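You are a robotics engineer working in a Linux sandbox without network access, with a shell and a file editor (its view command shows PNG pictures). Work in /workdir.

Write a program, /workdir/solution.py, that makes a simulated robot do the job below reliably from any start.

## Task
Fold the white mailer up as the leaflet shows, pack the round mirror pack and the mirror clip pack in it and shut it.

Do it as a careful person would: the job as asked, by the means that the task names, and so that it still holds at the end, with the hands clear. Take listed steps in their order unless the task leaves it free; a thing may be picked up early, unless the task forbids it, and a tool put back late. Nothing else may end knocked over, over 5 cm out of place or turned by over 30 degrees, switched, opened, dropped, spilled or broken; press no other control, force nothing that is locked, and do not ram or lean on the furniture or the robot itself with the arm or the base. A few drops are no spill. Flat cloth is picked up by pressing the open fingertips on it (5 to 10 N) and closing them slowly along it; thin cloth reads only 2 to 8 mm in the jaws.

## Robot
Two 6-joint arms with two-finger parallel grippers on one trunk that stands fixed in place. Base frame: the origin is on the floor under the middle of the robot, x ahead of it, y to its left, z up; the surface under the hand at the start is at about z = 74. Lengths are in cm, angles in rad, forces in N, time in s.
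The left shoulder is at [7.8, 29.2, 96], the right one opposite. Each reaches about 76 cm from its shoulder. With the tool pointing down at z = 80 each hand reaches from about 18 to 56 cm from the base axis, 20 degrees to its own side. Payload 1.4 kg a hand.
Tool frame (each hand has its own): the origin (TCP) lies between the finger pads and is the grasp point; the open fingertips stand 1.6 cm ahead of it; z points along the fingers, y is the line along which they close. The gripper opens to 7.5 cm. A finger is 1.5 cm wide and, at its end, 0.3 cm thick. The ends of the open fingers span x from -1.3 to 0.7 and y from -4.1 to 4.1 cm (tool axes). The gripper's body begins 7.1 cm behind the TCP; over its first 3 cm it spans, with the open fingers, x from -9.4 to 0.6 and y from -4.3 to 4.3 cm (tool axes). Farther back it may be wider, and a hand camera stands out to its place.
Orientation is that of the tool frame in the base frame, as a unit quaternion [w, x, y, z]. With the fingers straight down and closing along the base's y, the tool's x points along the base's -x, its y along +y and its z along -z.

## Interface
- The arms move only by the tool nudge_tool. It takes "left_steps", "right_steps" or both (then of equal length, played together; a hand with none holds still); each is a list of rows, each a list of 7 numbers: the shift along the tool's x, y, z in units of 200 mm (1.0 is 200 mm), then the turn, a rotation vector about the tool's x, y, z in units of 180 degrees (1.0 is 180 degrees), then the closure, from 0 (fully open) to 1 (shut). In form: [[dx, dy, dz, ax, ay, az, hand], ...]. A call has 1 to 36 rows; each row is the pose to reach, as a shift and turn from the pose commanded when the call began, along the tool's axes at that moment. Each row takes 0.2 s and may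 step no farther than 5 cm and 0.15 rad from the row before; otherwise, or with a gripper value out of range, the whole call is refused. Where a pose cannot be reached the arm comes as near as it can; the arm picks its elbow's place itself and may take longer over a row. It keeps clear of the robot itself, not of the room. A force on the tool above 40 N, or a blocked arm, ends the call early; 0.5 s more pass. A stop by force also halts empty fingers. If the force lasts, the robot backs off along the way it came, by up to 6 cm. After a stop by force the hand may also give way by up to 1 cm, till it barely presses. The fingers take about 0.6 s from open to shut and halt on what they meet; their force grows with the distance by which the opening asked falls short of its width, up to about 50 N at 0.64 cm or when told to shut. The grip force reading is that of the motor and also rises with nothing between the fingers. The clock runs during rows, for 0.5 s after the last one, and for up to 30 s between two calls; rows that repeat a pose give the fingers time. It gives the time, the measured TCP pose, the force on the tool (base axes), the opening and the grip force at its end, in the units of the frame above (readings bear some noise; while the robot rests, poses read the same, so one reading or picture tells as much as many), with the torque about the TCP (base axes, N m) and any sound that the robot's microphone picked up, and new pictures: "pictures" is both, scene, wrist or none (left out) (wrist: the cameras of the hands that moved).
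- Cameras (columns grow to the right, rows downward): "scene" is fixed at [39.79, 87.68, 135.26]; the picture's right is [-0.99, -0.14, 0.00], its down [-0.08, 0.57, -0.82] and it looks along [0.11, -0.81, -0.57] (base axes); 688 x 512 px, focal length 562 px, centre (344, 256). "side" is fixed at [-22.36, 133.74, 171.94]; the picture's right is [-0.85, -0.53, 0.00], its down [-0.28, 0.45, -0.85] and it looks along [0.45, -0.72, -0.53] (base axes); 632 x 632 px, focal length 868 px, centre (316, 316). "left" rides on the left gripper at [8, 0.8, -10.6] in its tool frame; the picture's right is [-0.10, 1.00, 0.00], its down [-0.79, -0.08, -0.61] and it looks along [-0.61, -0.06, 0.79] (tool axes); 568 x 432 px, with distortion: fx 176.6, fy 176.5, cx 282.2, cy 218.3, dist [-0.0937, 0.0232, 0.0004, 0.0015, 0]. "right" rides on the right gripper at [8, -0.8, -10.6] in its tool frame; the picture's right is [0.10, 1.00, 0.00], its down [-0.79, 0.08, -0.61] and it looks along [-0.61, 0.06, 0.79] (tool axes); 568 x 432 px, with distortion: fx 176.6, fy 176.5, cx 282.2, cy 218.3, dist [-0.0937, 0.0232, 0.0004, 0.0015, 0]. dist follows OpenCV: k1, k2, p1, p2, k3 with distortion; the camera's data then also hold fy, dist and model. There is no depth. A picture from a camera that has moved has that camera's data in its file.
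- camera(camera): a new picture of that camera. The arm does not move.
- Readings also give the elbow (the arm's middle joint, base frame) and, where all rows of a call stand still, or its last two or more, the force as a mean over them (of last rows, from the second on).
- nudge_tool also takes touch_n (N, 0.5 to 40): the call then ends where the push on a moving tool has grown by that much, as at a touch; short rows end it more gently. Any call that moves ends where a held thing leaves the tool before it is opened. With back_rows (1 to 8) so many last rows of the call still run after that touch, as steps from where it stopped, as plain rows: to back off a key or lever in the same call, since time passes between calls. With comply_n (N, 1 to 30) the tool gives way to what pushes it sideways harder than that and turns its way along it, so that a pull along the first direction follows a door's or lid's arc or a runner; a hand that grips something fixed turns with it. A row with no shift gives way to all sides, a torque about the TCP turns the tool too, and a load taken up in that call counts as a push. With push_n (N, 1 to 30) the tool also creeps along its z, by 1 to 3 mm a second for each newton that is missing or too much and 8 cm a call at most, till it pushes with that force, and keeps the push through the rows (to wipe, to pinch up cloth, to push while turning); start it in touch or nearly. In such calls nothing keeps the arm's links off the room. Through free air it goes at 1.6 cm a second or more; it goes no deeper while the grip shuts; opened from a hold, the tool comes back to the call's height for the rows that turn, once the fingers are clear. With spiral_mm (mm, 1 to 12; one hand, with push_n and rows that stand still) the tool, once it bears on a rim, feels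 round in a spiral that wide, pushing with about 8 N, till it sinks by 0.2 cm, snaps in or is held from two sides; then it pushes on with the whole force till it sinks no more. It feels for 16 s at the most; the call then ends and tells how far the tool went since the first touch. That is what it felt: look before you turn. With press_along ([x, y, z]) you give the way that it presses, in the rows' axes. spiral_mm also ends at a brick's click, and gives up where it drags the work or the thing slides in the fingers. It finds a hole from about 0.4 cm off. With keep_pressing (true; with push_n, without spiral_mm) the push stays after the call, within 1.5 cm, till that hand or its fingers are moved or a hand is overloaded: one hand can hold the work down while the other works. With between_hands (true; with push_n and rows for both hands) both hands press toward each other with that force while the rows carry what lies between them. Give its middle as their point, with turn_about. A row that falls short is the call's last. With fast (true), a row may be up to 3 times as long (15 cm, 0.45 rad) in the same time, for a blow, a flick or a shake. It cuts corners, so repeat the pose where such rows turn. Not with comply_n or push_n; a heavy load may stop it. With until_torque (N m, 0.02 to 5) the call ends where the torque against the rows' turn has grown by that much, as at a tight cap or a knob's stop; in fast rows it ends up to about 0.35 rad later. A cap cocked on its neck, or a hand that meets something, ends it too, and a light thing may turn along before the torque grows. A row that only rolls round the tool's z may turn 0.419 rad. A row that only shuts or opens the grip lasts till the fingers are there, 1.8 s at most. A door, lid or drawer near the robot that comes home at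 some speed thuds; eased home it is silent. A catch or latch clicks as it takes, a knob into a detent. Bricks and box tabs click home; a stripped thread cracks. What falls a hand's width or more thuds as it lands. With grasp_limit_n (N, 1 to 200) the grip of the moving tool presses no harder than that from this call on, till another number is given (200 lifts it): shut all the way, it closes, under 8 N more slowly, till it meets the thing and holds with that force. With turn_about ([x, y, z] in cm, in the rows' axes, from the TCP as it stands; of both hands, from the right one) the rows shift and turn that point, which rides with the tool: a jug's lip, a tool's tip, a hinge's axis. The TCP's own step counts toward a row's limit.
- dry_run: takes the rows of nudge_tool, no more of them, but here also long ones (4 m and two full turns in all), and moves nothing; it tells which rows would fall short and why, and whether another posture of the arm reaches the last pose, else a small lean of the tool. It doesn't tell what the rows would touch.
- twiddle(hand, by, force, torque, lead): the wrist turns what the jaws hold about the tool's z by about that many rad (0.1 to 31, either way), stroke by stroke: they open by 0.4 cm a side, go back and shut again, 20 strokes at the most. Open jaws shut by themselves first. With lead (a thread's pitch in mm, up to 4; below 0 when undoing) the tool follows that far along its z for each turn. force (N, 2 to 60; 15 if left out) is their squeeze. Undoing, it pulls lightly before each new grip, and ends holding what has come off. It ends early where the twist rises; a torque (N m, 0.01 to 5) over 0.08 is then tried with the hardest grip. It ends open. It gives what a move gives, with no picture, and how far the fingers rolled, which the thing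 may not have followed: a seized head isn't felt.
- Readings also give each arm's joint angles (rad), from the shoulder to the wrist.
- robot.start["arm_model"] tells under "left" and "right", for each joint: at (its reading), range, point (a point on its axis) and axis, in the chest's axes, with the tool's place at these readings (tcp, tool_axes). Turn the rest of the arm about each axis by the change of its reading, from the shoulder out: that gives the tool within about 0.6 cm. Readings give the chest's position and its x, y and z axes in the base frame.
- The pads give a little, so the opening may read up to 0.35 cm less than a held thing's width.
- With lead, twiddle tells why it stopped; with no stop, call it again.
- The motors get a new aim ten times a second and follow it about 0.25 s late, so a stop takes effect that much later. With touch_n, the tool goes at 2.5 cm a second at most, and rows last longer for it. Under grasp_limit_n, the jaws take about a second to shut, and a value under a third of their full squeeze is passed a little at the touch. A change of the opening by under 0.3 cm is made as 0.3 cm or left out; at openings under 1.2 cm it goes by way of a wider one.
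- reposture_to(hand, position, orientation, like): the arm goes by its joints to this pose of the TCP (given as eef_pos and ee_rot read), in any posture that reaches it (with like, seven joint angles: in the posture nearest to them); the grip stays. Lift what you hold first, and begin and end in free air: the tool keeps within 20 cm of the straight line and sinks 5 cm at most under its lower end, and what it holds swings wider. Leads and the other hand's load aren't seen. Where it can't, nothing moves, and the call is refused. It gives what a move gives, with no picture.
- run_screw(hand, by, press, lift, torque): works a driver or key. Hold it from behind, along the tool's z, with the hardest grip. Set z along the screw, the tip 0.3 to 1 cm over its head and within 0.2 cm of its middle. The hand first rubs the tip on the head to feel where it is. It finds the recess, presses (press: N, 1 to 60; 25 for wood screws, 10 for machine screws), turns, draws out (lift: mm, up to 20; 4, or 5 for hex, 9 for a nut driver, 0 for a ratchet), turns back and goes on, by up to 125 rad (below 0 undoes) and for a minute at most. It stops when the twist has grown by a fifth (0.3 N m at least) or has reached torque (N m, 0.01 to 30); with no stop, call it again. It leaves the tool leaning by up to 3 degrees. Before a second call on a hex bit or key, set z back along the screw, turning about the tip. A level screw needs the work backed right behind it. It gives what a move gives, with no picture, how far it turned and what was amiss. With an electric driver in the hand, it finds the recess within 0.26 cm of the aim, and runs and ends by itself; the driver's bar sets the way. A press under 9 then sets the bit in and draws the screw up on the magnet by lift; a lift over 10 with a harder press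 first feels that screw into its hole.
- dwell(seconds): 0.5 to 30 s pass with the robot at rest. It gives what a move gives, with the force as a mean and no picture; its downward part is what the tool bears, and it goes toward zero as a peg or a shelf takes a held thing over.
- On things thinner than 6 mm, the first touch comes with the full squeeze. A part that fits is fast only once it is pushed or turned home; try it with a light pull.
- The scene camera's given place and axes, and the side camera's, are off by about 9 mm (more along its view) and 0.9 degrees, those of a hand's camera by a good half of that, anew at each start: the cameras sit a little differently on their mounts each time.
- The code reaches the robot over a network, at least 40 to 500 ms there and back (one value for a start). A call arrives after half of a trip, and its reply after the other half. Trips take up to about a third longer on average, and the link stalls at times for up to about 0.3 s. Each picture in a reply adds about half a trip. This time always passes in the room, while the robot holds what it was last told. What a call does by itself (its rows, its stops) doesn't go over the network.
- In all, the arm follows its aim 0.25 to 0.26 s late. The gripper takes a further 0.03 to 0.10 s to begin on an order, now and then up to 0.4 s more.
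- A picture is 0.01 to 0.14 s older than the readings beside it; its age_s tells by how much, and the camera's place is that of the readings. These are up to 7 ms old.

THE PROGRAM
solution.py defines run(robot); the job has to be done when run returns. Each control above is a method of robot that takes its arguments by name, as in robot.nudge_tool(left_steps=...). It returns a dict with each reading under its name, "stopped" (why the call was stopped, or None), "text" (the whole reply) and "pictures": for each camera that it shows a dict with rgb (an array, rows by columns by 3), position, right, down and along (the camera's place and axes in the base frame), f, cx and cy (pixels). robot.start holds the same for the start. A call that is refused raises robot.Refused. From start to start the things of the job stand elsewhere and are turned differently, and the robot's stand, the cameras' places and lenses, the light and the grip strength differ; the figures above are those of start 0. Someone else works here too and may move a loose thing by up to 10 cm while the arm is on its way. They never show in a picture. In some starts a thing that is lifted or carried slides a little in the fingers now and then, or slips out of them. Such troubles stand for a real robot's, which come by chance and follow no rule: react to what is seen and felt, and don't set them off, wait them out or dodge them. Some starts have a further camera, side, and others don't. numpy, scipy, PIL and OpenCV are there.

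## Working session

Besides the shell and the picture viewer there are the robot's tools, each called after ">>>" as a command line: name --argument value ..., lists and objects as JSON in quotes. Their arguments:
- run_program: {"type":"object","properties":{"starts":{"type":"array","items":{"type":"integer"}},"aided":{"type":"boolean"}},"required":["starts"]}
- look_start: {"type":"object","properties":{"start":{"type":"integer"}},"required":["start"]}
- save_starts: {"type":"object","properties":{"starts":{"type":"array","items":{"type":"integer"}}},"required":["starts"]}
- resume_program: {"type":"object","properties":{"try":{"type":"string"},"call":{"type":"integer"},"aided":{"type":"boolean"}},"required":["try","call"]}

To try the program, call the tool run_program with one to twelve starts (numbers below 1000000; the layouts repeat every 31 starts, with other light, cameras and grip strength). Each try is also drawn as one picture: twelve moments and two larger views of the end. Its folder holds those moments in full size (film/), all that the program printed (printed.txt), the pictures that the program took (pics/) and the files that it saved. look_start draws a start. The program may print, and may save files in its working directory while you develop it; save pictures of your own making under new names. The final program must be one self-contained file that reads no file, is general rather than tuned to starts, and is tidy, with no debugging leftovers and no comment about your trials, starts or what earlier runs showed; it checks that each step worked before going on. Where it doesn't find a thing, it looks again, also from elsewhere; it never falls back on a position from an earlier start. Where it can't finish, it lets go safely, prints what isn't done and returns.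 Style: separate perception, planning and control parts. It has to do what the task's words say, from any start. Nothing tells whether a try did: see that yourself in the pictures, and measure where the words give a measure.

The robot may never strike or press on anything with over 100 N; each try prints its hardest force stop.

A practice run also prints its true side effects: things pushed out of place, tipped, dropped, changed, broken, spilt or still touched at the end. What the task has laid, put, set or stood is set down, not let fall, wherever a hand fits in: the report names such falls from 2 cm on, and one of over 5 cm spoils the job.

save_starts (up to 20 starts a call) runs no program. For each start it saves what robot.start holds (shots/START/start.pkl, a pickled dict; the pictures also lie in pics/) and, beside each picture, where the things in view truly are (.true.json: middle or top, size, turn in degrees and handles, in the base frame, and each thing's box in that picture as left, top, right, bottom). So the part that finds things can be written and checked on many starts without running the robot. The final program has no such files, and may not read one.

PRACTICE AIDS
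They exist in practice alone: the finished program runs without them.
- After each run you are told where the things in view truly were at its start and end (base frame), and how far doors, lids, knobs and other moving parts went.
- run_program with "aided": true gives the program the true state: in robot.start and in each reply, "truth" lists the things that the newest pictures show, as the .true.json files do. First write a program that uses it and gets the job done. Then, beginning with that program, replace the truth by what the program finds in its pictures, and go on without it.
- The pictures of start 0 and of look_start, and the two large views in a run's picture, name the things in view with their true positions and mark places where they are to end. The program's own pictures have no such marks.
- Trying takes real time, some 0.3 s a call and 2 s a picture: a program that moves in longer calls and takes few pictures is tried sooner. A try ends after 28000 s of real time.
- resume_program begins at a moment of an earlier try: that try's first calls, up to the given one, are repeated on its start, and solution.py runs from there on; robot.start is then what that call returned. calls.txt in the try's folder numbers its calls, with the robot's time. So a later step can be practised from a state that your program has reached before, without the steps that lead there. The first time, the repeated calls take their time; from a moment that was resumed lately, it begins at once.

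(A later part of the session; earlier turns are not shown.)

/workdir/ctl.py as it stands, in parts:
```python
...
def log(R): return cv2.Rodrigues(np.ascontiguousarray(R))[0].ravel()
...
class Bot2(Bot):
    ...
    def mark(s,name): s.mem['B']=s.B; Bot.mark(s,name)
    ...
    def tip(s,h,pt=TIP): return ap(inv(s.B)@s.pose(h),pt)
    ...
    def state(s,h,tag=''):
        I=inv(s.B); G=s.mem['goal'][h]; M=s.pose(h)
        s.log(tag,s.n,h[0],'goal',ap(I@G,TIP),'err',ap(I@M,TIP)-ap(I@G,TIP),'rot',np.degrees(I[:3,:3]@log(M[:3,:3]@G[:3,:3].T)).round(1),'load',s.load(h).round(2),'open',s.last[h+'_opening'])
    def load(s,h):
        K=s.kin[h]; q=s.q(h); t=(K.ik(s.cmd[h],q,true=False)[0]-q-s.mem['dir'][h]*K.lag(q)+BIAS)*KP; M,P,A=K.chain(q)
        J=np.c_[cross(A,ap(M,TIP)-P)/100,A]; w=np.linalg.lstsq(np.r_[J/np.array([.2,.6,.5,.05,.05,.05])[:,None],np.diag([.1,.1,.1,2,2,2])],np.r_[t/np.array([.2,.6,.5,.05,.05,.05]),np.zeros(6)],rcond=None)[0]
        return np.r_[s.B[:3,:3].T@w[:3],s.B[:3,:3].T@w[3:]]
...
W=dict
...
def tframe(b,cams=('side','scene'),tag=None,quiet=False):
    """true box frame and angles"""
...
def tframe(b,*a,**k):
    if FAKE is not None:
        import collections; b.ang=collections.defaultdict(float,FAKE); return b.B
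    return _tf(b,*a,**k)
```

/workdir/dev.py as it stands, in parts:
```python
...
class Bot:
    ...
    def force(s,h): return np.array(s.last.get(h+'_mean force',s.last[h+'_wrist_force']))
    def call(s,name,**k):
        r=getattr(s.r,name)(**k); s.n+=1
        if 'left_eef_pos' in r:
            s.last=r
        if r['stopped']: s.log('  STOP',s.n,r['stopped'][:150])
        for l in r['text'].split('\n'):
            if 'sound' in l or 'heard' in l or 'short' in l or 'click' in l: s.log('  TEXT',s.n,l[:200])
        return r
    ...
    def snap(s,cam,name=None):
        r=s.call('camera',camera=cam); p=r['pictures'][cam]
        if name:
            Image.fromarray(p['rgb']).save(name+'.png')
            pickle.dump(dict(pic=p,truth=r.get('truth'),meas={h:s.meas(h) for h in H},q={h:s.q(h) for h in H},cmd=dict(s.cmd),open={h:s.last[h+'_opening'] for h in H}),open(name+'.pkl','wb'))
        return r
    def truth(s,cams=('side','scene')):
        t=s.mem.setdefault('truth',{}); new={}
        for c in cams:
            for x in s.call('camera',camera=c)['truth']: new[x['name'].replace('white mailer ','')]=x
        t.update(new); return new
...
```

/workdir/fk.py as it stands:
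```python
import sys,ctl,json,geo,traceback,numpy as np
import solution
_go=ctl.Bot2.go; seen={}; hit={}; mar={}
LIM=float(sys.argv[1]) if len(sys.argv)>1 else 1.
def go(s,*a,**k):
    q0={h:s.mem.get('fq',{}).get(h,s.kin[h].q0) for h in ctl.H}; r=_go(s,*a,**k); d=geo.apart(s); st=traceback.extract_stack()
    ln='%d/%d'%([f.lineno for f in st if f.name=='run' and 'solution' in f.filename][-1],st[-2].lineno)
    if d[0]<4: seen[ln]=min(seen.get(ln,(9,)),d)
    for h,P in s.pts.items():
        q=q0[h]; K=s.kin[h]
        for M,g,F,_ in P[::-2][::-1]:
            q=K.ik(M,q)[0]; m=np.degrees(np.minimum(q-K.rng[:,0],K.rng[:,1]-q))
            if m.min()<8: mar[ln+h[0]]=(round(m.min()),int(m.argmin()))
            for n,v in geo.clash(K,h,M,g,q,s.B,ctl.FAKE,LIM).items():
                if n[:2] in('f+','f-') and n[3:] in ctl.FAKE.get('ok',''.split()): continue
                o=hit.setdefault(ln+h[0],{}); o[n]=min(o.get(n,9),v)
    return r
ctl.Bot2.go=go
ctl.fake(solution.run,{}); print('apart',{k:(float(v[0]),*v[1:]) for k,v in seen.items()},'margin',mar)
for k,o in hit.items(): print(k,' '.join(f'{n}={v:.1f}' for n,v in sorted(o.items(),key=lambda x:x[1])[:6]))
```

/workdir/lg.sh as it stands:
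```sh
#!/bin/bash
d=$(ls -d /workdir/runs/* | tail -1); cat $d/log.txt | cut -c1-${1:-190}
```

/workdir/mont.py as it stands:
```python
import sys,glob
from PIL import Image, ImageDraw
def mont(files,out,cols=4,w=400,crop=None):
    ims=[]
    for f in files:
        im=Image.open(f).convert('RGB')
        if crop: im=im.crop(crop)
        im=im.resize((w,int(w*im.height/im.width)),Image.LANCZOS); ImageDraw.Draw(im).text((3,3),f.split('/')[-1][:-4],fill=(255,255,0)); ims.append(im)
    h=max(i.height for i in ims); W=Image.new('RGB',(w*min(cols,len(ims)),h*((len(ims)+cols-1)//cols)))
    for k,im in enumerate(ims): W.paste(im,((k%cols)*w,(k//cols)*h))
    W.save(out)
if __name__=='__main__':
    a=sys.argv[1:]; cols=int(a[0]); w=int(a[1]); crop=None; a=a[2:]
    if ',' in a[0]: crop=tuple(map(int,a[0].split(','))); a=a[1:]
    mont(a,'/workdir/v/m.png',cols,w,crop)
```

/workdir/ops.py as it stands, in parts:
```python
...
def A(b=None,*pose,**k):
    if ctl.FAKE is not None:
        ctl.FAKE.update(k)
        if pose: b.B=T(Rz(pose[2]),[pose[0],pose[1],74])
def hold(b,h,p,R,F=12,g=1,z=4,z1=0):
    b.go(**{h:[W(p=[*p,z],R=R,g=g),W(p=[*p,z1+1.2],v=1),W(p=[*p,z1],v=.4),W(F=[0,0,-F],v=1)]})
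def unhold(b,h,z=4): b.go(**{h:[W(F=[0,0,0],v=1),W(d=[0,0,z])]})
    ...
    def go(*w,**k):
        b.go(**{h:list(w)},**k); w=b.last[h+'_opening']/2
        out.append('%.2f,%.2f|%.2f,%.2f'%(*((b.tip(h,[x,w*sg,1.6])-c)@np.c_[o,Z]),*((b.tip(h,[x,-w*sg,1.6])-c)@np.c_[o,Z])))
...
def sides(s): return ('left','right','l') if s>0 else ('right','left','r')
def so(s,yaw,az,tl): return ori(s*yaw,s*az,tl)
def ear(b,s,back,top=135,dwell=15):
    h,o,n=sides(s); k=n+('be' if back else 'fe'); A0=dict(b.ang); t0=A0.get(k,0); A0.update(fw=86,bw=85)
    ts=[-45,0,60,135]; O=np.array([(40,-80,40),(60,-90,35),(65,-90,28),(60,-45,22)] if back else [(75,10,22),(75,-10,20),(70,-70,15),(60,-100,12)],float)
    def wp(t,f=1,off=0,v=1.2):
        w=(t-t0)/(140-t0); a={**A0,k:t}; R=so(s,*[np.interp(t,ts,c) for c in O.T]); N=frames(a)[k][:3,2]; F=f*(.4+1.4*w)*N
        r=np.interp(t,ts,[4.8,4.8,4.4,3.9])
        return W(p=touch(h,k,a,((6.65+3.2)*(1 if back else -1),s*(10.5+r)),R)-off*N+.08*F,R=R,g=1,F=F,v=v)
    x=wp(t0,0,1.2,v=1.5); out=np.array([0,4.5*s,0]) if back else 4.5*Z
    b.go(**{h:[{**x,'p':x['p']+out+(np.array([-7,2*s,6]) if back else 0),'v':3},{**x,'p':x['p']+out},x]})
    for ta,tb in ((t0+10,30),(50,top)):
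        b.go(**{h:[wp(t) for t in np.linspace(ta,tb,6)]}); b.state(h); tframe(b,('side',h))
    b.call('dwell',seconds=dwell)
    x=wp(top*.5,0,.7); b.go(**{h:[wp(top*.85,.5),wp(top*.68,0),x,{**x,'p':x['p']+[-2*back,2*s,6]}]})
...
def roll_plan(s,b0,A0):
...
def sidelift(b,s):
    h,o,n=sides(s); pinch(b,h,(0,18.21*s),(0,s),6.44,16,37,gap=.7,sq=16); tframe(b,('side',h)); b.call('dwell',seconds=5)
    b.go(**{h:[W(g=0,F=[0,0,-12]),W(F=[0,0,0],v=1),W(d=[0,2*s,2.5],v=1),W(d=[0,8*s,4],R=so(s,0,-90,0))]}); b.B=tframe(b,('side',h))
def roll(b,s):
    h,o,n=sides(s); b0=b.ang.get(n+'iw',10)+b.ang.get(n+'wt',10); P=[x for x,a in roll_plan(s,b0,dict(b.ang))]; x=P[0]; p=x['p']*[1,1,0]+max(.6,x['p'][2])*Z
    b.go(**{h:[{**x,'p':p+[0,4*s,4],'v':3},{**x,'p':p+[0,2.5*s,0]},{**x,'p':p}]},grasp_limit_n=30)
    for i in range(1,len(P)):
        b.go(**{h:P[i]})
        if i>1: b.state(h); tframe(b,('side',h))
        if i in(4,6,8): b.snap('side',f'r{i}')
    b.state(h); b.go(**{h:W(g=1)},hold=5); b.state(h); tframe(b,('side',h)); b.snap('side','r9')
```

```bash
cd /workdir && cat > solution.py <<'E'
import sys; sys.path.insert(0,'/workdir')
from ops import *
ALL=('side','left','right')
def show(b,tag=''):
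    t=b.truth(('side','left')); b.log(tag,[t[k]['now'] for k in ('left outer wall','left wall top','left inner wall') if k in t],b.last['left_grasp_force'],b.last['left_opening'],b.tip('left'),b.load('left')[:3])
@guard
def run(robot):
    b=Bot2(robot,'/workdir/runs/047_start1/m10.pkl'); b.dry=False; A(fw=85,bw=85,l=-29,llw=15,lbe=90,rbe=-42,lfe=90,rfe=-42,ok=['liw','low','lwt','lfe','lbe']); b.B=tframe(b,ALL)
    R=Ry(-8)@so(1,0,-90,2)
    b.go(left=[W(p=[0,10.35,9],g=1,R=R),W(p=[0,10.35,7.1],v=.5),W(F=[0,0,-4],v=.5)]); show(b)
    for F in (8,14,22):
        r=b.go(left=W(F=[0,0,-F],v=.5)); show(b,F); b.log([l for l in r['text'].split('\n') if not l.startswith(('left','right','chest','t:'))])
    b.go(left=[W(F=[0,0,0]),W(p=[0,10.4,9])]); show(b); b.call('dwell',seconds=20); show(b); b.mark('m10')
E
python3 fk.py .5
```

```text
fake ok
apart {} margin {}
```

>>> resume_program --try "047_start1" --call 352 --aided true

```text
start 1: the program ran to its end; ended at 561 s after 21 calls; force stops 0; side effects: mailer is still touched; mailer left side is still touched; mailer left inner is still touched; picture: runs/048_start1/film.png
truly, at the start (base frame, cm): white mailer middle [41.9, 0.4, 74.1], turned -102.0 degrees; round mirror pack middle [47.3, 37.3, 75.0], turned 138.0 degrees; white mailer inside top [42.3, 0.3, 74.3], turned -102.0 degrees; mirror clip pack middle [47.7, -33.3, 75.0], turned -54.0 degrees; white mailer right front ear middle [29.4, -10.8, 74.1], turned to -0.0 degrees (shut 90.0, open 0.0); white mailer left front ear middle [35.0, 15.6, 74.1], turned to -0.0 degrees (shut 90.0, open 0.0); white mailer right outer wall middle [38.9, -13.5, 74.1], turned to 0.0 degrees (shut 90.0, open 0.0); white mailer right wall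 top middle [38.1, -17.1, 74.1], turned to 0.0 degrees (shut 90.0, open 0.0); white mailer left wall top middle [45.6, 17.9, 74.1], turned to 0.0 degrees (shut 90.0, open 0.0); white mailer left outer wall middle [44.8, 14.3, 74.1], turned to 0.0 degrees (shut 90.0, open 0.0); white mailer right inner wall middle [37.4, -20.7, 74.1], turned to 0.0 degrees (shut 90.0, open 0.0); white mailer left inner wall middle [46.3, 21.4, 74.1], turned to 0.0 degrees (shut 90.0, open 0.0); white mailer front wall middle [32.1, 2.4, 74.1], turned to 0.0 degrees (shut 90.0, open 0.0); white mailer right back ear middle [48.7, -14.9, 74.1], turned to 0.0 degrees (shut 90.0, open 0.0); white mailer left back ear middle [54.3, 11.5, 74.1], turned to 0.0 degrees (shut 90.0, open 0.0); white mailer back wall middle [51.7, -1.7, 74.1], turned to -0.0 degrees (shut 90.0, open 0.0)
truly, at the end (base frame, cm): white mailer middle [40.6, 3.1, 74.8], turned -97.0 degrees; round mirror pack middle [47.3, 37.3, 75.0], turned 138.0 degrees; white mailer inside top [41.0, 3.1, 74.9], turned -97.0 degrees; mirror clip pack middle [47.7, -33.3, 75.0], turned -54.0 degrees; white mailer left wall top middle [41.8, 13.2, 82.2], turned to 76.5 degrees (shut 90.0, open 0.0); white mailer left inner wall middle [41.8, 13.0, 78.9], turned to 102.7 degrees (shut 90.0, open 0.0); white mailer left outer wall middle [41.9, 13.7, 78.8], turned to 89.7 degrees (shut 90.0, open 0.0); white mailer left front ear middle [38.1, 13.8, 78.7], turned to 89.6 degrees (shut 90.0, open 0.0); white mailer left back ear middle [45.6, 12.9, 78.7], turned to 89.6 degrees (shut 90.0, open 0.0); white mailer right outer wall middle [38.8, -10.9, 74.1], turned to 3.4 degrees (shut 90.0, open 0.0); white mailer front wall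 middle [33.8, 3.8, 78.1], turned to 88.1 degrees (shut 90.0, open 0.0); white mailer back wall middle [47.3, 2.1, 78.1], turned to 87.8 degrees (shut 90.0, open 0.0); white mailer right front ear middle [30.3, -8.6, 77.2], turned to -41.8 degrees (shut 90.0, open 0.0); white mailer right back ear middle [47.6, -10.8, 77.2], turned to -40.8 degrees (shut 90.0, open 0.0); white mailer right wall top middle [38.3, -14.6, 74.2], turned to -0.0 degrees (shut 90.0, open 0.0); white mailer left lid wing middle [51.8, 13.2, 88.1], turned to 14.8 degrees (shut 90.0, open 0.0)
truly, parts that move: white mailer right front ear turns from 90 (shut) to 0 (open) degrees: -0 at the start, -41.8 to -0 on the way, -41.8 at the end; white mailer left front ear turns from 90 (shut) to 0 (open) degrees: -0 at the start, -0 to 89.6 on the way, 89.6 at the end; white mailer right outer wall turns from 90 (shut) to 0 (open) degrees: 0 at the start, 0 to 3.4 on the way, 3.4 at the end; white mailer right wall top turns from 90 (shut) to 0 (open) degrees: 0 at the start, 0 to 0 on the way, -0 at the end; white mailer left wall top turns from 90 (shut) to 0 (open) degrees: 0 at the start, 0 to 88.8 on the way, 76.5 at the end; white mailer left outer wall turns from 90 (shut) to 0 (open) degrees: 0 at the start, 0 to 89.9 on the way, 89.7 at the end; white mailer right inner wall turns from 90 (shut) to 0 (open) degrees: 0 at the start, 0 to 0 on the way, -0 at the end; white mailer left inner wall turns from 90 (shut) to 0 (open) degrees: 0 at the start, 0 to 109.5 on the way, 102.7 at the end
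```

```bash
cd /workdir && ./lg.sh 300
```

```text
T 355 [40.5  3.1] -6.9 bw=84 fw=85 lbe=90 lfe=90 liw=100 llw=15 low=90 lwt=79 rbe=-41 rfe=-42
 [89.8, 78.8, 101.1] 19.5 0.88 [-0.58 10.28  6.36] [ 0.14  0.58 -0.77]
8 [89.8, 78.8, 101.1] 19.7 0.88 [-0.59 10.29  6.3 ] [ 0.15  0.54 -4.37]
[]
14 [89.8, 78.9, 101.1] 19.5 0.88 [-0.61 10.27  6.22] [ -0.18   0.68 -10.01]
[]
  TEXT 365 heard: click, click
22 [89.8, 80.3, 100.0] 19.7 0.88 [-0.67 10.32  6.08] [ -0.35   0.72 -17.26]
['heard: click, click']
 [89.7, 76.8, 102.4] 20.0 0.88 [-0.48 10.37  7.43] [-0.66 -0.65  7.32]
 [89.7, 76.5, 102.7] 20.2 0.88 [-0.36 10.25  7.78] [-1.05 -0.2   5.41]
MARK m10 call 373
MARK end call 373
```

```bash
cd /workdir
cat > solution.py <<'E'
import sys; sys.path.insert(0,'/workdir')
from ops import *
ALL=('side','left','right')
def show(b,tag=''):
    t=b.truth(('side','left')); b.log(tag,[t[k]['now'] for k in ('left outer wall','left wall top','left inner wall') if k in t],b.last['left_opening'],b.tip('left'),b.load('left')[:3])
@guard
def run(robot):
    b=Bot2(robot,'/workdir/runs/047_start1/m10.pkl'); b.dry=False; A(fw=85,bw=85,l=-29,llw=15,lbe=90,rbe=-42,lfe=90,rfe=-42,ok=['liw','low','lwt','lfe','lbe']); b.B=tframe(b,ALL)
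    R=Ry(-8)@so(1,0,-90,2)
    b.go(left=W(p=[0,10.35,9.5],g=1,R=R),hold=8,grasp_limit_n=20)
    b.go(left=[W(p=[0,10.35,7.1],v=.5),W(F=[0,0,-4],v=.5)]); show(b)
    for F in (8,14,22):
        r=b.go(left=W(F=[0,0,-F],v=.5)); show(b,F)
    b.go(left=[W(F=[0,0,0]),W(p=[0,10.4,9])]); show(b); b.call('dwell',seconds=20); show(b); b.mark('m10')
E
python3 fk.py .5
```

```text
fake ok
apart {} margin {}
```

>>> resume_program --try "047_start1" --call 352 --aided true

```text
start 1: the program ran to its end; ended at 564 s after 22 calls; force stops 0; side effects: mailer is still touched; picture: runs/049_start1/film.png
truly, at the start (base frame, cm): white mailer middle [41.9, 0.4, 74.1], turned -102.0 degrees; round mirror pack middle [47.3, 37.3, 75.0], turned 138.0 degrees; white mailer inside top [42.3, 0.3, 74.3], turned -102.0 degrees; mirror clip pack middle [47.7, -33.3, 75.0], turned -54.0 degrees; white mailer right front ear middle [29.4, -10.8, 74.1], turned to -0.0 degrees (shut 90.0, open 0.0); white mailer left front ear middle [35.0, 15.6, 74.1], turned to -0.0 degrees (shut 90.0, open 0.0); white mailer right outer wall middle [38.9, -13.5, 74.1], turned to 0.0 degrees (shut 90.0, open 0.0); white mailer right wall top middle [38.1, -17.1, 74.1], turned to 0.0 degrees (shut 90.0, open 0.0); white mailer left wall top middle [45.6, 17.9, 74.1], turned to 0.0 degrees (shut 90.0, open 0.0); white mailer left outer wall middle [44.8, 14.3, 74.1], turned to 0.0 degrees (shut 90.0, open 0.0); white mailer right inner wall middle [37.4, -20.7, 74.1], turned to 0.0 degrees (shut 90.0, open 0.0); white mailer left inner wall middle [46.3, 21.4, 74.1], turned to 0.0 degrees (shut 90.0, open 0.0); white mailer front wall middle [32.1, 2.4, 74.1], turned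 to 0.0 degrees (shut 90.0, open 0.0); white mailer right back ear middle [48.7, -14.9, 74.1], turned to 0.0 degrees (shut 90.0, open 0.0); white mailer left back ear middle [54.3, 11.5, 74.1], turned to 0.0 degrees (shut 90.0, open 0.0); white mailer back wall middle [51.7, -1.7, 74.1], turned to -0.0 degrees (shut 90.0, open 0.0)
truly, at the end (base frame, cm): white mailer middle [40.5, 3.1, 74.1], turned -97.0 degrees; round mirror pack middle [47.3, 37.3, 75.0], turned 138.0 degrees; white mailer inside top [40.9, 3.1, 74.3], turned -97.0 degrees; mirror clip pack middle [47.7, -33.3, 75.0], turned -54.0 degrees; white mailer left wall top middle [41.8, 13.6, 80.8], turned to 91.8 degrees (shut 90.0, open 0.0); white mailer right outer wall middle [38.8, -11.0, 74.2], turned to 0.1 degrees (shut 90.0, open 0.0); white mailer left inner wall middle [41.7, 13.2, 77.5], turned to 87.6 degrees (shut 90.0, open 0.0); white mailer left outer wall middle [41.8, 13.9, 77.5], turned to 89.6 degrees (shut 90.0, open 0.0); white mailer left front ear middle [38.0, 14.0, 77.5], turned to 89.6 degrees (shut 90.0, open 0.0); white mailer left back ear middle [45.5, 13.1, 77.5], turned to 89.6 degrees (shut 90.0, open 0.0); white mailer front wall middle [33.8, 3.9, 77.5], turned to 88.2 degrees (shut 90.0, open 0.0); white mailer back wall middle [47.2, 2.3, 77.5], turned to 87.9 degrees (shut 90.0, open 0.0); white mailer left lid wing middle [51.8, 14.0, 86.8], turned to 14.8 degrees (shut 90.0, open 0.0); white mailer right front ear middle [30.3, -8.5, 77.3], turned to -41.8 degrees (shut 90.0, open 0.0); white mailer right back ear middle [47.6, -10.6, 77.3], turned to -40.8 degrees (shut 90.0, open 0.0); white mailer right wall top middle [38.4, -14.6, 74.2], turned to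 -0.0 degrees (shut 90.0, open 0.0)
truly, parts that move: white mailer right front ear turns from 90 (shut) to 0 (open) degrees: -0 at the start, -41.8 to -0 on the way, -41.8 at the end; white mailer left front ear turns from 90 (shut) to 0 (open) degrees: -0 at the start, -0 to 90 on the way, 89.6 at the end; white mailer right outer wall turns from 90 (shut) to 0 (open) degrees: 0 at the start, 0 to 0.1 on the way, 0.1 at the end; white mailer right wall top turns from 90 (shut) to 0 (open) degrees: 0 at the start, 0 to 0 on the way, -0 at the end; white mailer left wall top turns from 90 (shut) to 0 (open) degrees: 0 at the start, 0 to 92.8 on the way, 91.8 at the end; white mailer left outer wall turns from 90 (shut) to 0 (open) degrees: 0 at the start, 0 to 90.4 on the way, 89.6 at the end; white mailer right inner wall turns from 90 (shut) to 0 (open) degrees: 0 at the start, 0 to 0 on the way, 0 at the end; white mailer left inner wall turns from 90 (shut) to 0 (open) degrees: 0 at the start, 0 to 100.2 on the way, 87.6 at the end
```

```bash
cd /workdir && ./lg.sh 300
```

```text
T 355 [40.5  3.1] -6.9 bw=84 fw=85 lbe=90 lfe=90 liw=100 llw=15 low=90 lwt=79 rbe=-41 rfe=-42
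  TEXT 357 heard: click, click
 [89.6, 80.4, 98.9] 0.0 [-0.24 10.08  6.96] [ 0.51  0.59 -3.14]
8 [89.7, 80.4, 98.9] 0.0 [-0.26 10.08  6.91] [ 0.28  0.81 -7.02]
14 [90.3, 84.0, 95.3] 0.0 [-0.3 10.   6.8] [  0.54   1.02 -12.25]
22 [90.4, 92.8, 87.6] 0.0 [-0.54 10.12  6.47] [  0.78   0.59 -18.52]
 [89.6, 91.8, 87.6] 0.0 [ 0.28 10.14  9.42] [ 0.42 -0.48 -1.19]
 [89.6, 91.8, 87.6] 0.0 [ 0.33 10.22  9.63] [ 0.06 -0.93 -2.4 ]
MARK m10 call 374
MARK end call 374
```

```bash
cd /workdir
python3 - <<'E'
s=open('ops.py').read()
a=s.index('def roll(b,s)')
s=s[:a]+'''def roll(b,s):
    h,o,n=sides(s); b0=b.ang.get(n+'iw',10)+b.ang.get(n+'wt',10); P=[x for x,a in roll_plan(s,b0,dict(b.ang))]; x=P[0]; p=x['p']*[1,1,0]+max(.6,x['p'][2])*Z
    b.go(**{h:[{**x,'p':p+[0,4*s,4],'v':3},{**x,'p':p+[0,2.5*s,0]},{**x,'p':p}]},grasp_limit_n=30)
    b.go(**{h:P[1:5]}); b.state(h); tframe(b,('side',h))
    b.go(**{h:P[5:-1]}); b.state(h); tframe(b,('side',h))
def seat(b,s):
    h,o,n=sides(s); R=Ry(-8)@so(s,0,-90,2); go=lambda *w,**k: b.go(**{h:list(w)},**k)
    go(W(g=.55,p=[-.3,10.1*s,2.5],R=R,v=.8),W(p=[-.3,10.1*s,.8],v=.6))
    go(W(p=[-.3,10.5*s,.8],g=1,n=6),hold=6,grasp_limit_n=200); b.state(h,'pinch'); tframe(b,('side',h))
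    go(W(v=1),hold=8,grasp_limit_n=7); go(W(F=-10*Z,v=1),hold=5); go(W(F=-10*Z,v=1),hold=8,grasp_limit_n=4); b.state(h,'sunk')
    go(W(v=1)); go(W(g=.6),hold=3); go(W(p=[0,10.35*s,9.5],v=1.5)); go(W(g=1),hold=8,grasp_limit_n=20); tframe(b,('side',h))
    go(W(p=[0,10.45*s,7.1],v=.5),W(F=-20*Z,v=.7)); b.state(h,'press'); go(W(v=1.5),W(d=4*Z))
'''
open('ops.py','w').write(s)
E
cat > solution.py <<'E'
import sys; sys.path.insert(0,'/workdir')
from ops import *
ALL=('side','left','right')
@guard
def run(robot):
    b=Bot2(robot,'/workdir/runs/049_start1/m10.pkl'); b.dry=False; A(fw=88,bw=88,l=-29,llw=15,lbe=90,rbe=-42,lfe=90,rfe=-42,low=90,lwt=90,liw=90,ok=['rfe','rbe']); b.B=tframe(b,ALL)
    unhold(b,'right',9); b.go(right=W(p=[-3,-18,12],R=so(-1,0,-90,15)),left=W(p=[0,8,11],R=so(-1,90,90,20)))
    hold(b,'left',(0,6),so(-1,90,90,20),F=12,z=9); b.B=tframe(b,ALL)
    ear(b,-1,0); A(rfe=80); b.B=tframe(b,ALL); b.ang.setdefault('rbe',-40); ear(b,-1,1); A(rbe=80); b.B=tframe(b,ALL)
    b.go(right=W(p=[0,-21,12],R=ori(0,0,0),g=0)); A(ok=['riw','row','rwt','rfe','rbe'])
    sidelift(b,-1); b.mark('m11'); A(riw=13,rwt=0)
    roll(b,-1); seat(b,-1); unhold(b,'left',10); b.B=tframe(b,ALL); b.snap('side','s'); b.mark('m12')
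E
python3 fk.py .7
```

```text
UNREACHABLE right [-10.83 -13.03   8.12] [0.82 0.04 2.41 0.46 1.86 2.02] 1.0849631605497427
[(10, 'run'), (9, 'run'), (106, 'ear'), (6, 'go'), (86, 'go')]
apart {} margin {}
8/23l f-:liw=0.5 f+:liw=0.5 f-:lwt=0.6 f+:lwt=0.6
```

```bash
cd /workdir && sed -i "s/\[(75,10,22),(75,-10,20),(70,-70,15),(60,-100,12)\]/[(50,5,22),(55,-10,20),(60,-70,15),(55,-100,12)]/" ops.py && sed -i "s/hold(b,'left',(0,6)/hold(b,'left',(0,5.5)/" solution.py && python3 fk.py .7
```

```text
fake ok
apart {'11/44': (3.7, 'link', 'link')} margin {}
9/106r PLATE=0.0
9/108r PLATE=0.0
11/44r body:rlw=0.6
11/125r body:rlw=0.6
```

```bash
cd /workdir && sed -i "s/\[(50,5,22),(55,-10,20)/[(55,0,15),(58,-15,16)/" ops.py && python3 fk.py .7
```

```text
fake ok
apart {'11/44': (3.7, 'link', 'link')} margin {'9/106r': (6, 5), '9/108r': (8, 5)}
11/44r body:rlw=0.6
11/125r body:rlw=0.6
```

>>> resume_program --try "049_start1" --call 374 --aided true

```text
start 1: the program ran to its end; ended at 679 s after 54 calls; force stops 1, the hardest at 40 N; side effects: mailer is still touched; mailer right side is still touched; picture: runs/050_start1/film.png
truly, at the start (base frame, cm): white mailer middle [41.9, 0.4, 74.1], turned -102.0 degrees; round mirror pack middle [47.3, 37.3, 75.0], turned 138.0 degrees; white mailer inside top [42.3, 0.3, 74.3], turned -102.0 degrees; mirror clip pack middle [47.7, -33.3, 75.0], turned -54.0 degrees; white mailer right front ear middle [29.4, -10.8, 74.1], turned to -0.0 degrees (shut 90.0, open 0.0); white mailer left front ear middle [35.0, 15.6, 74.1], turned to -0.0 degrees (shut 90.0, open 0.0); white mailer right outer wall middle [38.9, -13.5, 74.1], turned to 0.0 degrees (shut 90.0, open 0.0); white mailer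 right wall top middle [38.1, -17.1, 74.1], turned to 0.0 degrees (shut 90.0, open 0.0); white mailer left wall top middle [45.6, 17.9, 74.1], turned to 0.0 degrees (shut 90.0, open 0.0); white mailer left outer wall middle [44.8, 14.3, 74.1], turned to 0.0 degrees (shut 90.0, open 0.0); white mailer right inner wall middle [37.4, -20.7, 74.1], turned to 0.0 degrees (shut 90.0, open 0.0); white mailer left inner wall middle [46.3, 21.4, 74.1], turned to 0.0 degrees (shut 90.0, open 0.0); white mailer front wall middle [32.1, 2.4, 74.1], turned to 0.0 degrees (shut 90.0, open 0.0); white mailer right back ear middle [48.7, -14.9, 74.1], turned to 0.0 degrees (shut 90.0, open 0.0); white mailer left back ear middle [54.3, 11.5, 74.1], turned to 0.0 degrees (shut 90.0, open 0.0); white mailer back wall middle [51.7, -1.7, 74.1], turned to -0.0 degrees (shut 90.0, open 0.0)
truly, at the end (base frame, cm): white mailer middle [40.5, 3.2, 74.1], turned -97.0 degrees; round mirror pack middle [47.3, 37.3, 75.0], turned 138.0 degrees; white mailer inside top [40.9, 3.1, 74.3], turned -97.0 degrees; mirror clip pack middle [47.7, -33.3, 75.0], turned -54.0 degrees; white mailer right outer wall middle [39.2, -7.6, 77.5], turned to 89.7 degrees (shut 90.0, open 0.0); white mailer right inner wall middle [39.3, -6.7, 77.8], turned to 106.7 degrees (shut 90.0, open 0.0); white mailer right front ear middle [35.6, -6.8, 77.4], turned to 89.6 degrees (shut 90.0, open 0.0); white mailer left inner wall middle [41.8, 13.3, 77.5], turned to 88.1 degrees (shut 90.0, open 0.0); white mailer right wall top middle [39.3, -7.3, 81.0], turned to 69.7 degrees (shut 90.0, open 0.0); white mailer left outer wall middle [41.8, 14.0, 77.5], turned to 89.6 degrees (shut 90.0, open 0.0); white mailer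 left wall top middle [41.8, 13.6, 80.8], turned to 91.3 degrees (shut 90.0, open 0.0); white mailer front wall middle [33.9, 4.0, 77.5], turned to 88.9 degrees (shut 90.0, open 0.0); white mailer back wall middle [47.3, 2.4, 77.5], turned to 87.7 degrees (shut 90.0, open 0.0); white mailer right lid wing middle [49.5, -10.2, 86.4], turned to -1.5 degrees (shut 90.0, open 0.0); white mailer left lid wing middle [51.9, 14.0, 86.8], turned to 14.9 degrees (shut 90.0, open 0.0); white mailer lid middle [50.9, 1.9, 86.3], turned to -30.4 degrees (shut 90.0, open 0.0)
truly, parts that move: white mailer right front ear turns from 90 (shut) to 0 (open) degrees: -0 at the start, -41.8 to 142.7 on the way, 89.6 at the end; white mailer left front ear turns from 90 (shut) to 0 (open) degrees: -0 at the start, -0 to 90 on the way, 89.6 at the end; white mailer right outer wall turns from 90 (shut) to 0 (open) degrees: 0 at the start, -0.1 to 90.4 on the way, 89.7 at the end; white mailer right wall top turns from 90 (shut) to 0 (open) degrees: 0 at the start, -1.5 to 99.5 on the way, 69.7 at the end; white mailer left wall top turns from 90 (shut) to 0 (open) degrees: 0 at the start, 0 to 92.8 on the way, 91.3 at the end; white mailer left outer wall turns from 90 (shut) to 0 (open) degrees: 0 at the start, 0 to 90.4 on the way, 89.6 at the end; white mailer right inner wall turns from 90 (shut) to 0 (open) degrees: 0 at the start, 0 to 106.7 on the way, 106.7 at the end; white mailer left inner wall turns from 90 (shut) to 0 (open) degrees: 0 at the start, 0 to 100.2 on the way, 88.1 at the end
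stopped [12, 134, 132, 106]
```

```bash
cd /workdir && ./lg.sh 160
```

```text
T 377 [40.5  3.1] -6.9 bw=88 fw=88 lbe=90 lfe=90 liw=88 llw=15 low=90 lwt=92 rbe=-41 rfe=-42
T 383 [40.5  3.1] -6.9 bw=88 fw=88 lbe=90 lfe=90 liw=88 llw=15 low=90 lwt=92 rfe=-42
 385 r goal [ -5.01 -14.73   3.47] err [0.2  0.21 0.2 ] rot [ 0.4 -0.6  0.1] load [ 1.15  0.2  -0.54  0.04  0.1   0.03] open 0.0
T 387 [40.5  3.1] -6.9 bw=88 fw=88 lfe=90 liw=88 llw=15 low=90 lwt=92 rbe=-41 rfe=28
 388 r goal [-3.57 -8.3   3.57] err [-0.13  0.27  0.04] rot [ 0.3 -0.  -0. ] load [-0.37  0.07  0.26  0.11  0.16  0.1 ] open 0.0
T 390 [40.5  3.1] -6.9 bw=88 fw=89 lfe=90 liw=88 llw=15 low=90 lwt=92 rbe=-41 rfe=141
T 395 [40.5  3.1] -6.9 bw=88 fw=89 lfe=90 liw=88 low=90 lwt=92 rbe=-41 rfe=85
 397 r goal [  5.37 -14.91   3.47] err [-0.15  0.14  0.07] rot [0.5 0.2 0.3] load [-0.6   0.37  0.11 -0.07  0.01 -0.02] open 0.0
T 399 [40.5  3.1] -6.9 bw=88 fw=89 lbe=90 lfe=90 liw=88 low=90 lwt=92 rbe=30 rfe=85
 400 r goal [ 3.87 -8.06  3.61] err [0.49 0.62 0.44] rot [ 1.2 -1.2 -0.1] load [ 0.68 -0.22  0.24  0.06  0.01  0.06] open 0.0
T 402 [40.5  3.1] -6.9 bw=88 fw=89 lbe=90 lfe=90 liw=88 low=90 lwt=92 l=-30 rbe=145 rfe=85
T 407 [40.5  3.1] -6.9 bw=88 fw=89 lfe=90 liw=88 low=90 lwt=92 rbe=87 rfe=85
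P 7.05,-0.25|-0.44,-0.09 6.53,-0.27|-0.12,-0.11 6.38,-0.28|0.05,-0.12 4.80,3.53|-0.25,0.20
T 415 [40.5  3.1] -6.9 bw=87 fw=89 lfe=90 liw=88 llw=15 low=90 lwt=91 rbe=87 rfe=85 riw=35
T 419 [40.5  3.1] -6.9 bw=88 fw=89 lbe=90 lfe=90 liw=88 llw=15 low=90 lwt=91 l=-30 rbe=87 rfe=85 riw=13
MARK m11 call 419
 421 r goal [ -0.3  -14.93   7.85] err [-0.44  0.22 -0.14] rot [-0.   0.4  0.2] load [ 1.57  0.03 -0.66  0.1   0.32  0.26] open 4.97
T 423 [40.5  3.1] -6.9 bw=88 fw=89 lbe=90 lfe=90 liw=88 low=90 lwt=91 rbe=88 rfe=88 riw=27 row=70 rwt=6
 424 r goal [ -0.47 -10.     2.64] err [-0.07  0.53  0.82] rot [1.3 0.6 0.1] load [ 0.03  1.46 -5.34  0.12 -0.27 -0.03] open 2.38
T 426 [40.5  3.1] -6.9 bw=88 fw=89 lfe=90 liw=88 low=90 lwt=91 rbe=90 rfe=90 riw=55 row=90 rwt=100
  STOP 428 stopped in row 4 (left hand): the force on the tool passed its limit at 40 N (the readings are from after the stop); the commanded pose is now the me
MARK end call 428
```

```bash
cd /workdir && tail -5 runs/050_start1/calls.txt | cut -c1-300; ls runs/050_start1/film runs/050_start1/pics | tail -22; python3 - <<'E'
import pickle,numpy as np
from ops import *
kin,cmd,grip,mem,n=pickle.load(open('runs/050_start1/end.pkl','rb'))
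B=mem['B']
for h in H: print(h,ap(inv(B)@mem['goal'][h],TIP))
E
```

```text
424 675.5 s nudge_tool
425 675.6 s camera
426 675.7 s camera
427 677.7 s nudge_tool
428 679.0 s nudge_tool
465_side.json
465_side.png
466_left.json
466_left.png
467_right.json
467_right.png
474_side.json
474_side.png
475_right.json
475_right.png
478_side.json
478_side.png
479_right.json
479_right.png
483_side.json
483_side.png
484_right.json
484_right.png
486_side.json
486_side.png
487_right.json
487_right.png
left [-0.    5.51  0.  ]
right [-0.25 -9.9   1.37]
```

```bash
cd /workdir && ls runs/050_start1/film | tail -4; python3 mont.py 3 440 runs/050_start1/pics/486_side.png $(ls runs/050_start1/film/* | tail -2)
```

```text
08_668s.png
09_668s.png
10_679s.png
11_679s.png
```

View /workdir/v/m.png

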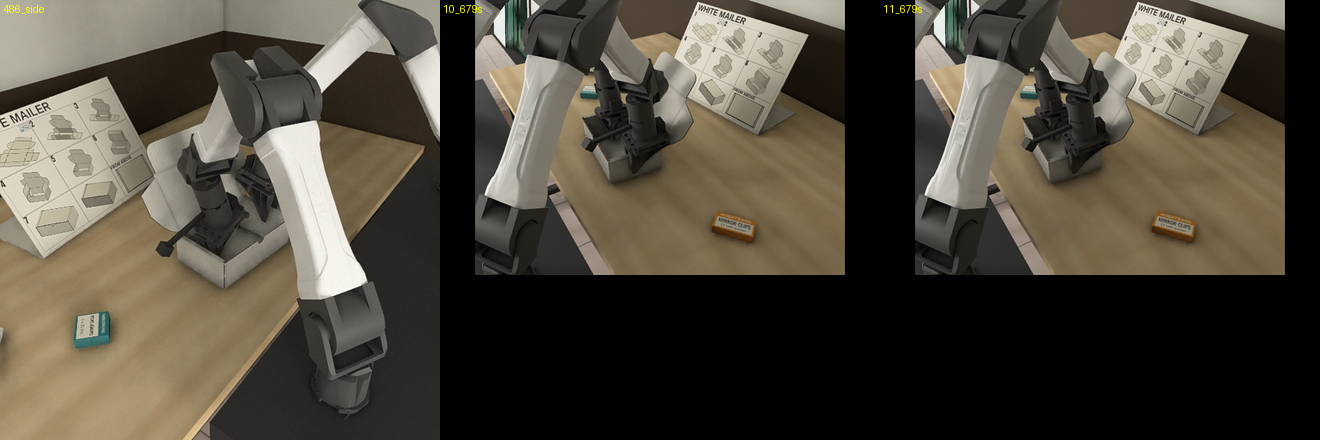

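```bash
cd /workdir && grep -h STOP runs/*/log.txt | cut -c1-110 | sort | uniq -c | sort -rn | head -8; cat > solution.py <<'E'
import sys; sys.path.insert(0,'/workdir')
from ops import *
ALL=('side','left','right')
@guard
def run(robot):
    b=Bot2(robot,'/workdir/runs/050_start1/m11.pkl'); b.dry=False; A(fw=88,bw=88,l=-29,llw=15,lbe=90,rbe=87,lfe=90,rfe=87,low=90,lwt=90,liw=90,riw=13,ok=['riw','row','rwt','rfe','rbe']); b.B=tframe(b,ALL)
    roll(b,-1); s=-1
    h,o,n=sides(s); R=Ry(-8)@so(s,0,-90,2); go=lambda *w,**k: b.go(**{h:list(w)},**k)
    def st(): b.log(b.force('left'),b.force('right'),b.last['right_opening'],b.tip('left'),b.tip('right'))
    st(); go(W(g=.55,p=[-.3,10.1*s,2.5],R=R,v=.8),W(p=[-.3,10.1*s,.8],v=.6)); st(); tframe(b,('side',h)); b.mark('m12')
    try: go(W(p=[-.3,10.5*s,.8],g=1,n=6),hold=6,grasp_limit_n=200)
    except RuntimeError: b.log(b.last['text'][:700])
    st(); tframe(b,('side',h))
E
python3 fk.py .3
```

```text
      1   STOP 428 stopped in row 4 (left hand): the force on the tool passed its limit at 40 N (the readings are from
      1   STOP 341 stopped in row 6 (left hand): the force on the tool passed its limit at 40 N (the readings are from
      1   STOP 263 stopped in row 4 (left hand): the force on the tool passed its limit at 40 N (the readings are from
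      1   STOP 231 stopped in row 13 (left hand): the arm was blocked (hand on something outside); the commanded pose 
      1   STOP 222 stopped in row 7 (right hand): the force on the tool passed its limit at 48 N (the readings are fro
      1   STOP 212 stopped in row 13 (right hand): the force on the tool passed its limit at 40 N (the readings are fr
      1   STOP 198 stopped in row 9 (right hand): the arm was blocked (hand on something outside); the commanded pose 
      1   STOP 197 stopped in row 9 (left hand): the force on the tool passed its limit at 40 N (the readings are fromTraceback (most recent call last):
  File "/workdir/fk.py", line 19, in <module>
    ctl.fake(solution.run,{}); print('apart',{k:(float(v[0]),*v[1:]) for k,v in seen.items()},'margin',mar)
    ~~~~~~~~^^^^^^^^^^^^^^^^^
  File "/workdir/ctl.py", line 181, in fake
    try: fn(Fake()); print("fake ok")
         ~~^^^^^^^^
  File "/workdir/ops.py", line 10, in run
    try: f(robot)
         ~^^^^^^^
  File "/workdir/solution.py", line 10, in run
    st(); go(W(g=.55,p=[-.3,10.1*s,2.5],R=R,v=.8),W(p=[-.3,10.1*s,.8],v=.6)); st(); tframe(b,('side',h)); b.mark('m12')
    ~~^^
  File "/workdir/solution.py", line 9, in st
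    def st(): b.log(b.force('left'),b.force('right'),b.last['right_opening'],b.tip('left'),b.tip('right'))
              ~~~~~^^^^^^^^^^^^^^^^^^^^^^^^^^^^^^^^^^^^^^^^^^^^^^^^^^^^^^^^^^^^^^^^^^^^^^^^^^^^^^^^^^^^^^^
  File "/workdir/ctl.py", line 179, in <lambda>
    Bot2.pose=lambda s,h:s.mem["goal"][h]; Bot2.q=q; Bot2.log=lambda s,*a: print(*a) if a and a[0] in('UNREACHABLE','LOW') else None
                                                                                              ^^^^^^^^^^^^^^^^^^^^^^^^^^^^
ValueError: The truth value of an array with more than one element is ambiguous. Use a.any() or a.all()
```

```bash
cd /workdir && sed -i "s/if a and a\[0\] in('UNREACHABLE','LOW')/if a and str(a[0]) in('UNREACHABLE','LOW')/" ctl.py && python3 fk.py .3
```

```text
fake ok
apart {} margin {}
```

>>> resume_program --try "050_start1" --call 419 --aided true

```text
start 1: the program ran to its end; ended at 681 s after 16 calls; force stops 0; side effects: mailer is still touched; mailer right side is still touched; mailer right inner is still touched; picture: runs/051_start1/film.png
truly, at the start (base frame, cm): white mailer middle [41.9, 0.4, 74.1], turned -102.0 degrees; round mirror pack middle [47.3, 37.3, 75.0], turned 138.0 degrees; white mailer inside top [42.3, 0.3, 74.3], turned -102.0 degrees; mirror clip pack middle [47.7, -33.3, 75.0], turned -54.0 degrees; white mailer right front ear middle [29.4, -10.8, 74.1], turned to -0.0 degrees (shut 90.0, open 0.0); white mailer left front ear middle [35.0, 15.6, 74.1], turned to -0.0 degrees (shut 90.0, open 0.0); white mailer right outer wall middle [38.9, -13.5, 74.1], turned to 0.0 degrees (shut 90.0, open 0.0); white mailer right wall top middle [38.1, -17.1, 74.1], turned to 0.0 degrees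 (shut 90.0, open 0.0); white mailer left wall top middle [45.6, 17.9, 74.1], turned to 0.0 degrees (shut 90.0, open 0.0); white mailer left outer wall middle [44.8, 14.3, 74.1], turned to 0.0 degrees (shut 90.0, open 0.0); white mailer right inner wall middle [37.4, -20.7, 74.1], turned to 0.0 degrees (shut 90.0, open 0.0); white mailer left inner wall middle [46.3, 21.4, 74.1], turned to 0.0 degrees (shut 90.0, open 0.0); white mailer front wall middle [32.1, 2.4, 74.1], turned to 0.0 degrees (shut 90.0, open 0.0); white mailer right back ear middle [48.7, -14.9, 74.1], turned to 0.0 degrees (shut 90.0, open 0.0); white mailer left back ear middle [54.3, 11.5, 74.1], turned to 0.0 degrees (shut 90.0, open 0.0); white mailer back wall middle [51.7, -1.7, 74.1], turned to -0.0 degrees (shut 90.0, open 0.0)
truly, at the end (base frame, cm): white mailer middle [40.5, 3.2, 74.1], turned -97.0 degrees; round mirror pack middle [47.3, 37.3, 75.0], turned 138.0 degrees; white mailer inside top [40.9, 3.1, 74.3], turned -97.0 degrees; mirror clip pack middle [47.7, -33.3, 75.0], turned -54.0 degrees; white mailer right outer wall middle [39.2, -7.6, 77.5], turned to 89.9 degrees (shut 90.0, open 0.0); white mailer right inner wall middle [39.3, -7.0, 77.8], turned to 108.9 degrees (shut 90.0, open 0.0); white mailer right front ear middle [35.6, -6.8, 77.4], turned to 89.6 degrees (shut 90.0, open 0.0); white mailer right wall top middle [39.3, -7.3, 81.0], turned to 71.3 degrees (shut 90.0, open 0.0); white mailer left inner wall middle [41.7, 13.2, 77.5], turned to 88.1 degrees (shut 90.0, open 0.0); white mailer left outer wall middle [41.8, 13.9, 77.5], turned to 89.6 degrees (shut 90.0, open 0.0); white mailer left back ear middle [45.5, 13.1, 77.5], turned to 89.6 degrees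 (shut 90.0, open 0.0); white mailer left wall top middle [41.8, 13.6, 80.8], turned to 91.3 degrees (shut 90.0, open 0.0); white mailer back wall middle [47.3, 2.3, 77.5], turned to 87.7 degrees (shut 90.0, open 0.0); white mailer front wall middle [33.9, 4.0, 77.5], turned to 88.9 degrees (shut 90.0, open 0.0); white mailer right lid wing middle [49.5, -10.2, 86.4], turned to -1.5 degrees (shut 90.0, open 0.0); white mailer left lid wing middle [51.9, 14.0, 86.8], turned to 14.9 degrees (shut 90.0, open 0.0)
truly, parts that move: white mailer right front ear turns from 90 (shut) to 0 (open) degrees: -0 at the start, -41.8 to 142.7 on the way, 89.6 at the end; white mailer left front ear turns from 90 (shut) to 0 (open) degrees: -0 at the start, -0 to 89.6 on the way, 89.6 at the end; white mailer right outer wall turns from 90 (shut) to 0 (open) degrees: 0 at the start, -0.1 to 90.4 on the way, 89.9 at the end; white mailer right wall top turns from 90 (shut) to 0 (open) degrees: 0 at the start, -1.5 to 99.5 on the way, 71.3 at the end; white mailer left wall top turns from 90 (shut) to 0 (open) degrees: 0 at the start, 0 to 91.8 on the way, 91.3 at the end; white mailer left outer wall turns from 90 (shut) to 0 (open) degrees: 0 at the start, 0 to 89.6 on the way, 89.6 at the end; white mailer right inner wall turns from 90 (shut) to 0 (open) degrees: 0 at the start, 0 to 108.9 on the way, 108.9 at the end; white mailer left inner wall turns from 90 (shut) to 0 (open) degrees: 0 at the start, 0 to 88.1 on the way, 88.1 at the end
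```

```bash
cd /workdir && ./lg.sh 220 | tail -22
```

```text
T 422 [40.5  3.1] -6.9 bw=88 fw=89 lbe=90 lfe=90 liw=88 llw=15 low=90 lwt=91 l=-30 rbe=87 rfe=85 riw=13
 424 r goal [ -0.3  -14.93   7.85] err [-0.52  0.26 -0.18] rot [0.3 0.5 0.4] load [ 1.64  0.28  0.04 -0.11  0.36  0.27] open 4.93
T 426 [40.5  3.1] -6.9 bw=88 fw=89 lbe=90 liw=88 llw=15 low=90 lwt=91 rbe=88 rfe=88 riw=27 row=71 rwt=6
 427 r goal [ -0.47 -10.     2.64] err [-0.07  0.56  0.91] rot [ 1.3  0.2 -0. ] load [ 1.01  1.51 -5.47  0.08  0.    0.06] open 2.38
T 429 [40.5  3.1] -7.0 bw=88 fw=89 liw=88 llw=15 low=90 lwt=91 rbe=90 rfe=90 riw=55 row=90 rwt=100
[-1.7  0.4 18.1] [-5.3 -4.8  6.4] 2.38 [-0.2   5.53  0.3 ] [-0.54 -9.44  3.55]
[-1.4  1.3 17.5] [0.8 0.6 5.6] 3.39 [-0.2   5.53  0.3 ] [-0.23 -9.    1.42]
T 432 [40.5  3.1] -7.0 bw=88 fw=89 liw=88 llw=15 low=90 lwt=91 rbe=90 rfe=90 riw=57 row=89 rwt=98
MARK m12 call 432
[-0.92  0.53 18.66] [4.97 4.45 0.65] 0.88 [-0.2   5.54  0.3 ] [ -0.07 -10.24   1.43]
T 435 [40.5  3.2] -6.9 bw=88 fw=89 lbe=90 liw=88 llw=15 low=90 lwt=91 rbe=90 rfe=90 riw=109 row=90 rwt=71
MARK end call 435
```

```bash
cd /workdir && sed -i "s/go(W(p=\[-.3,10.5\*s,.8\],g=1,n=6),hold=6,grasp_limit_n=200)/go(W(p=[-.3,10.5*s,.8],g=.85,n=8),W(g=1,n=3),hold=6,grasp_limit_n=45)/" ops.py && cat > solution.py <<'E'
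import sys; sys.path.insert(0,'/workdir')
from ops import *
ALL=('side','left','right')
@guard
def run(robot):
    b=Bot2(robot,'/workdir/runs/050_start1/m11.pkl'); b.dry=False; A(fw=88,bw=88,l=-29,llw=15,lbe=90,rbe=87,lfe=90,rfe=87,low=90,lwt=90,liw=90,riw=13,ok=['riw','row','rwt','rfe','rbe']); b.B=tframe(b,ALL)
    roll(b,-1); seat(b,-1); unhold(b,'left',10); b.go(left=W(p=[-5,14,14],R=ori(0,0,0)),right=W(p=[-5,-14,14],R=ori(0,0,0))); b.B=tframe(b,ALL); b.snap('side','s'); b.snap('left','l'); b.mark('m12')
E
python3 fk.py .3
```

```text
fake ok
apart {} margin {}
```

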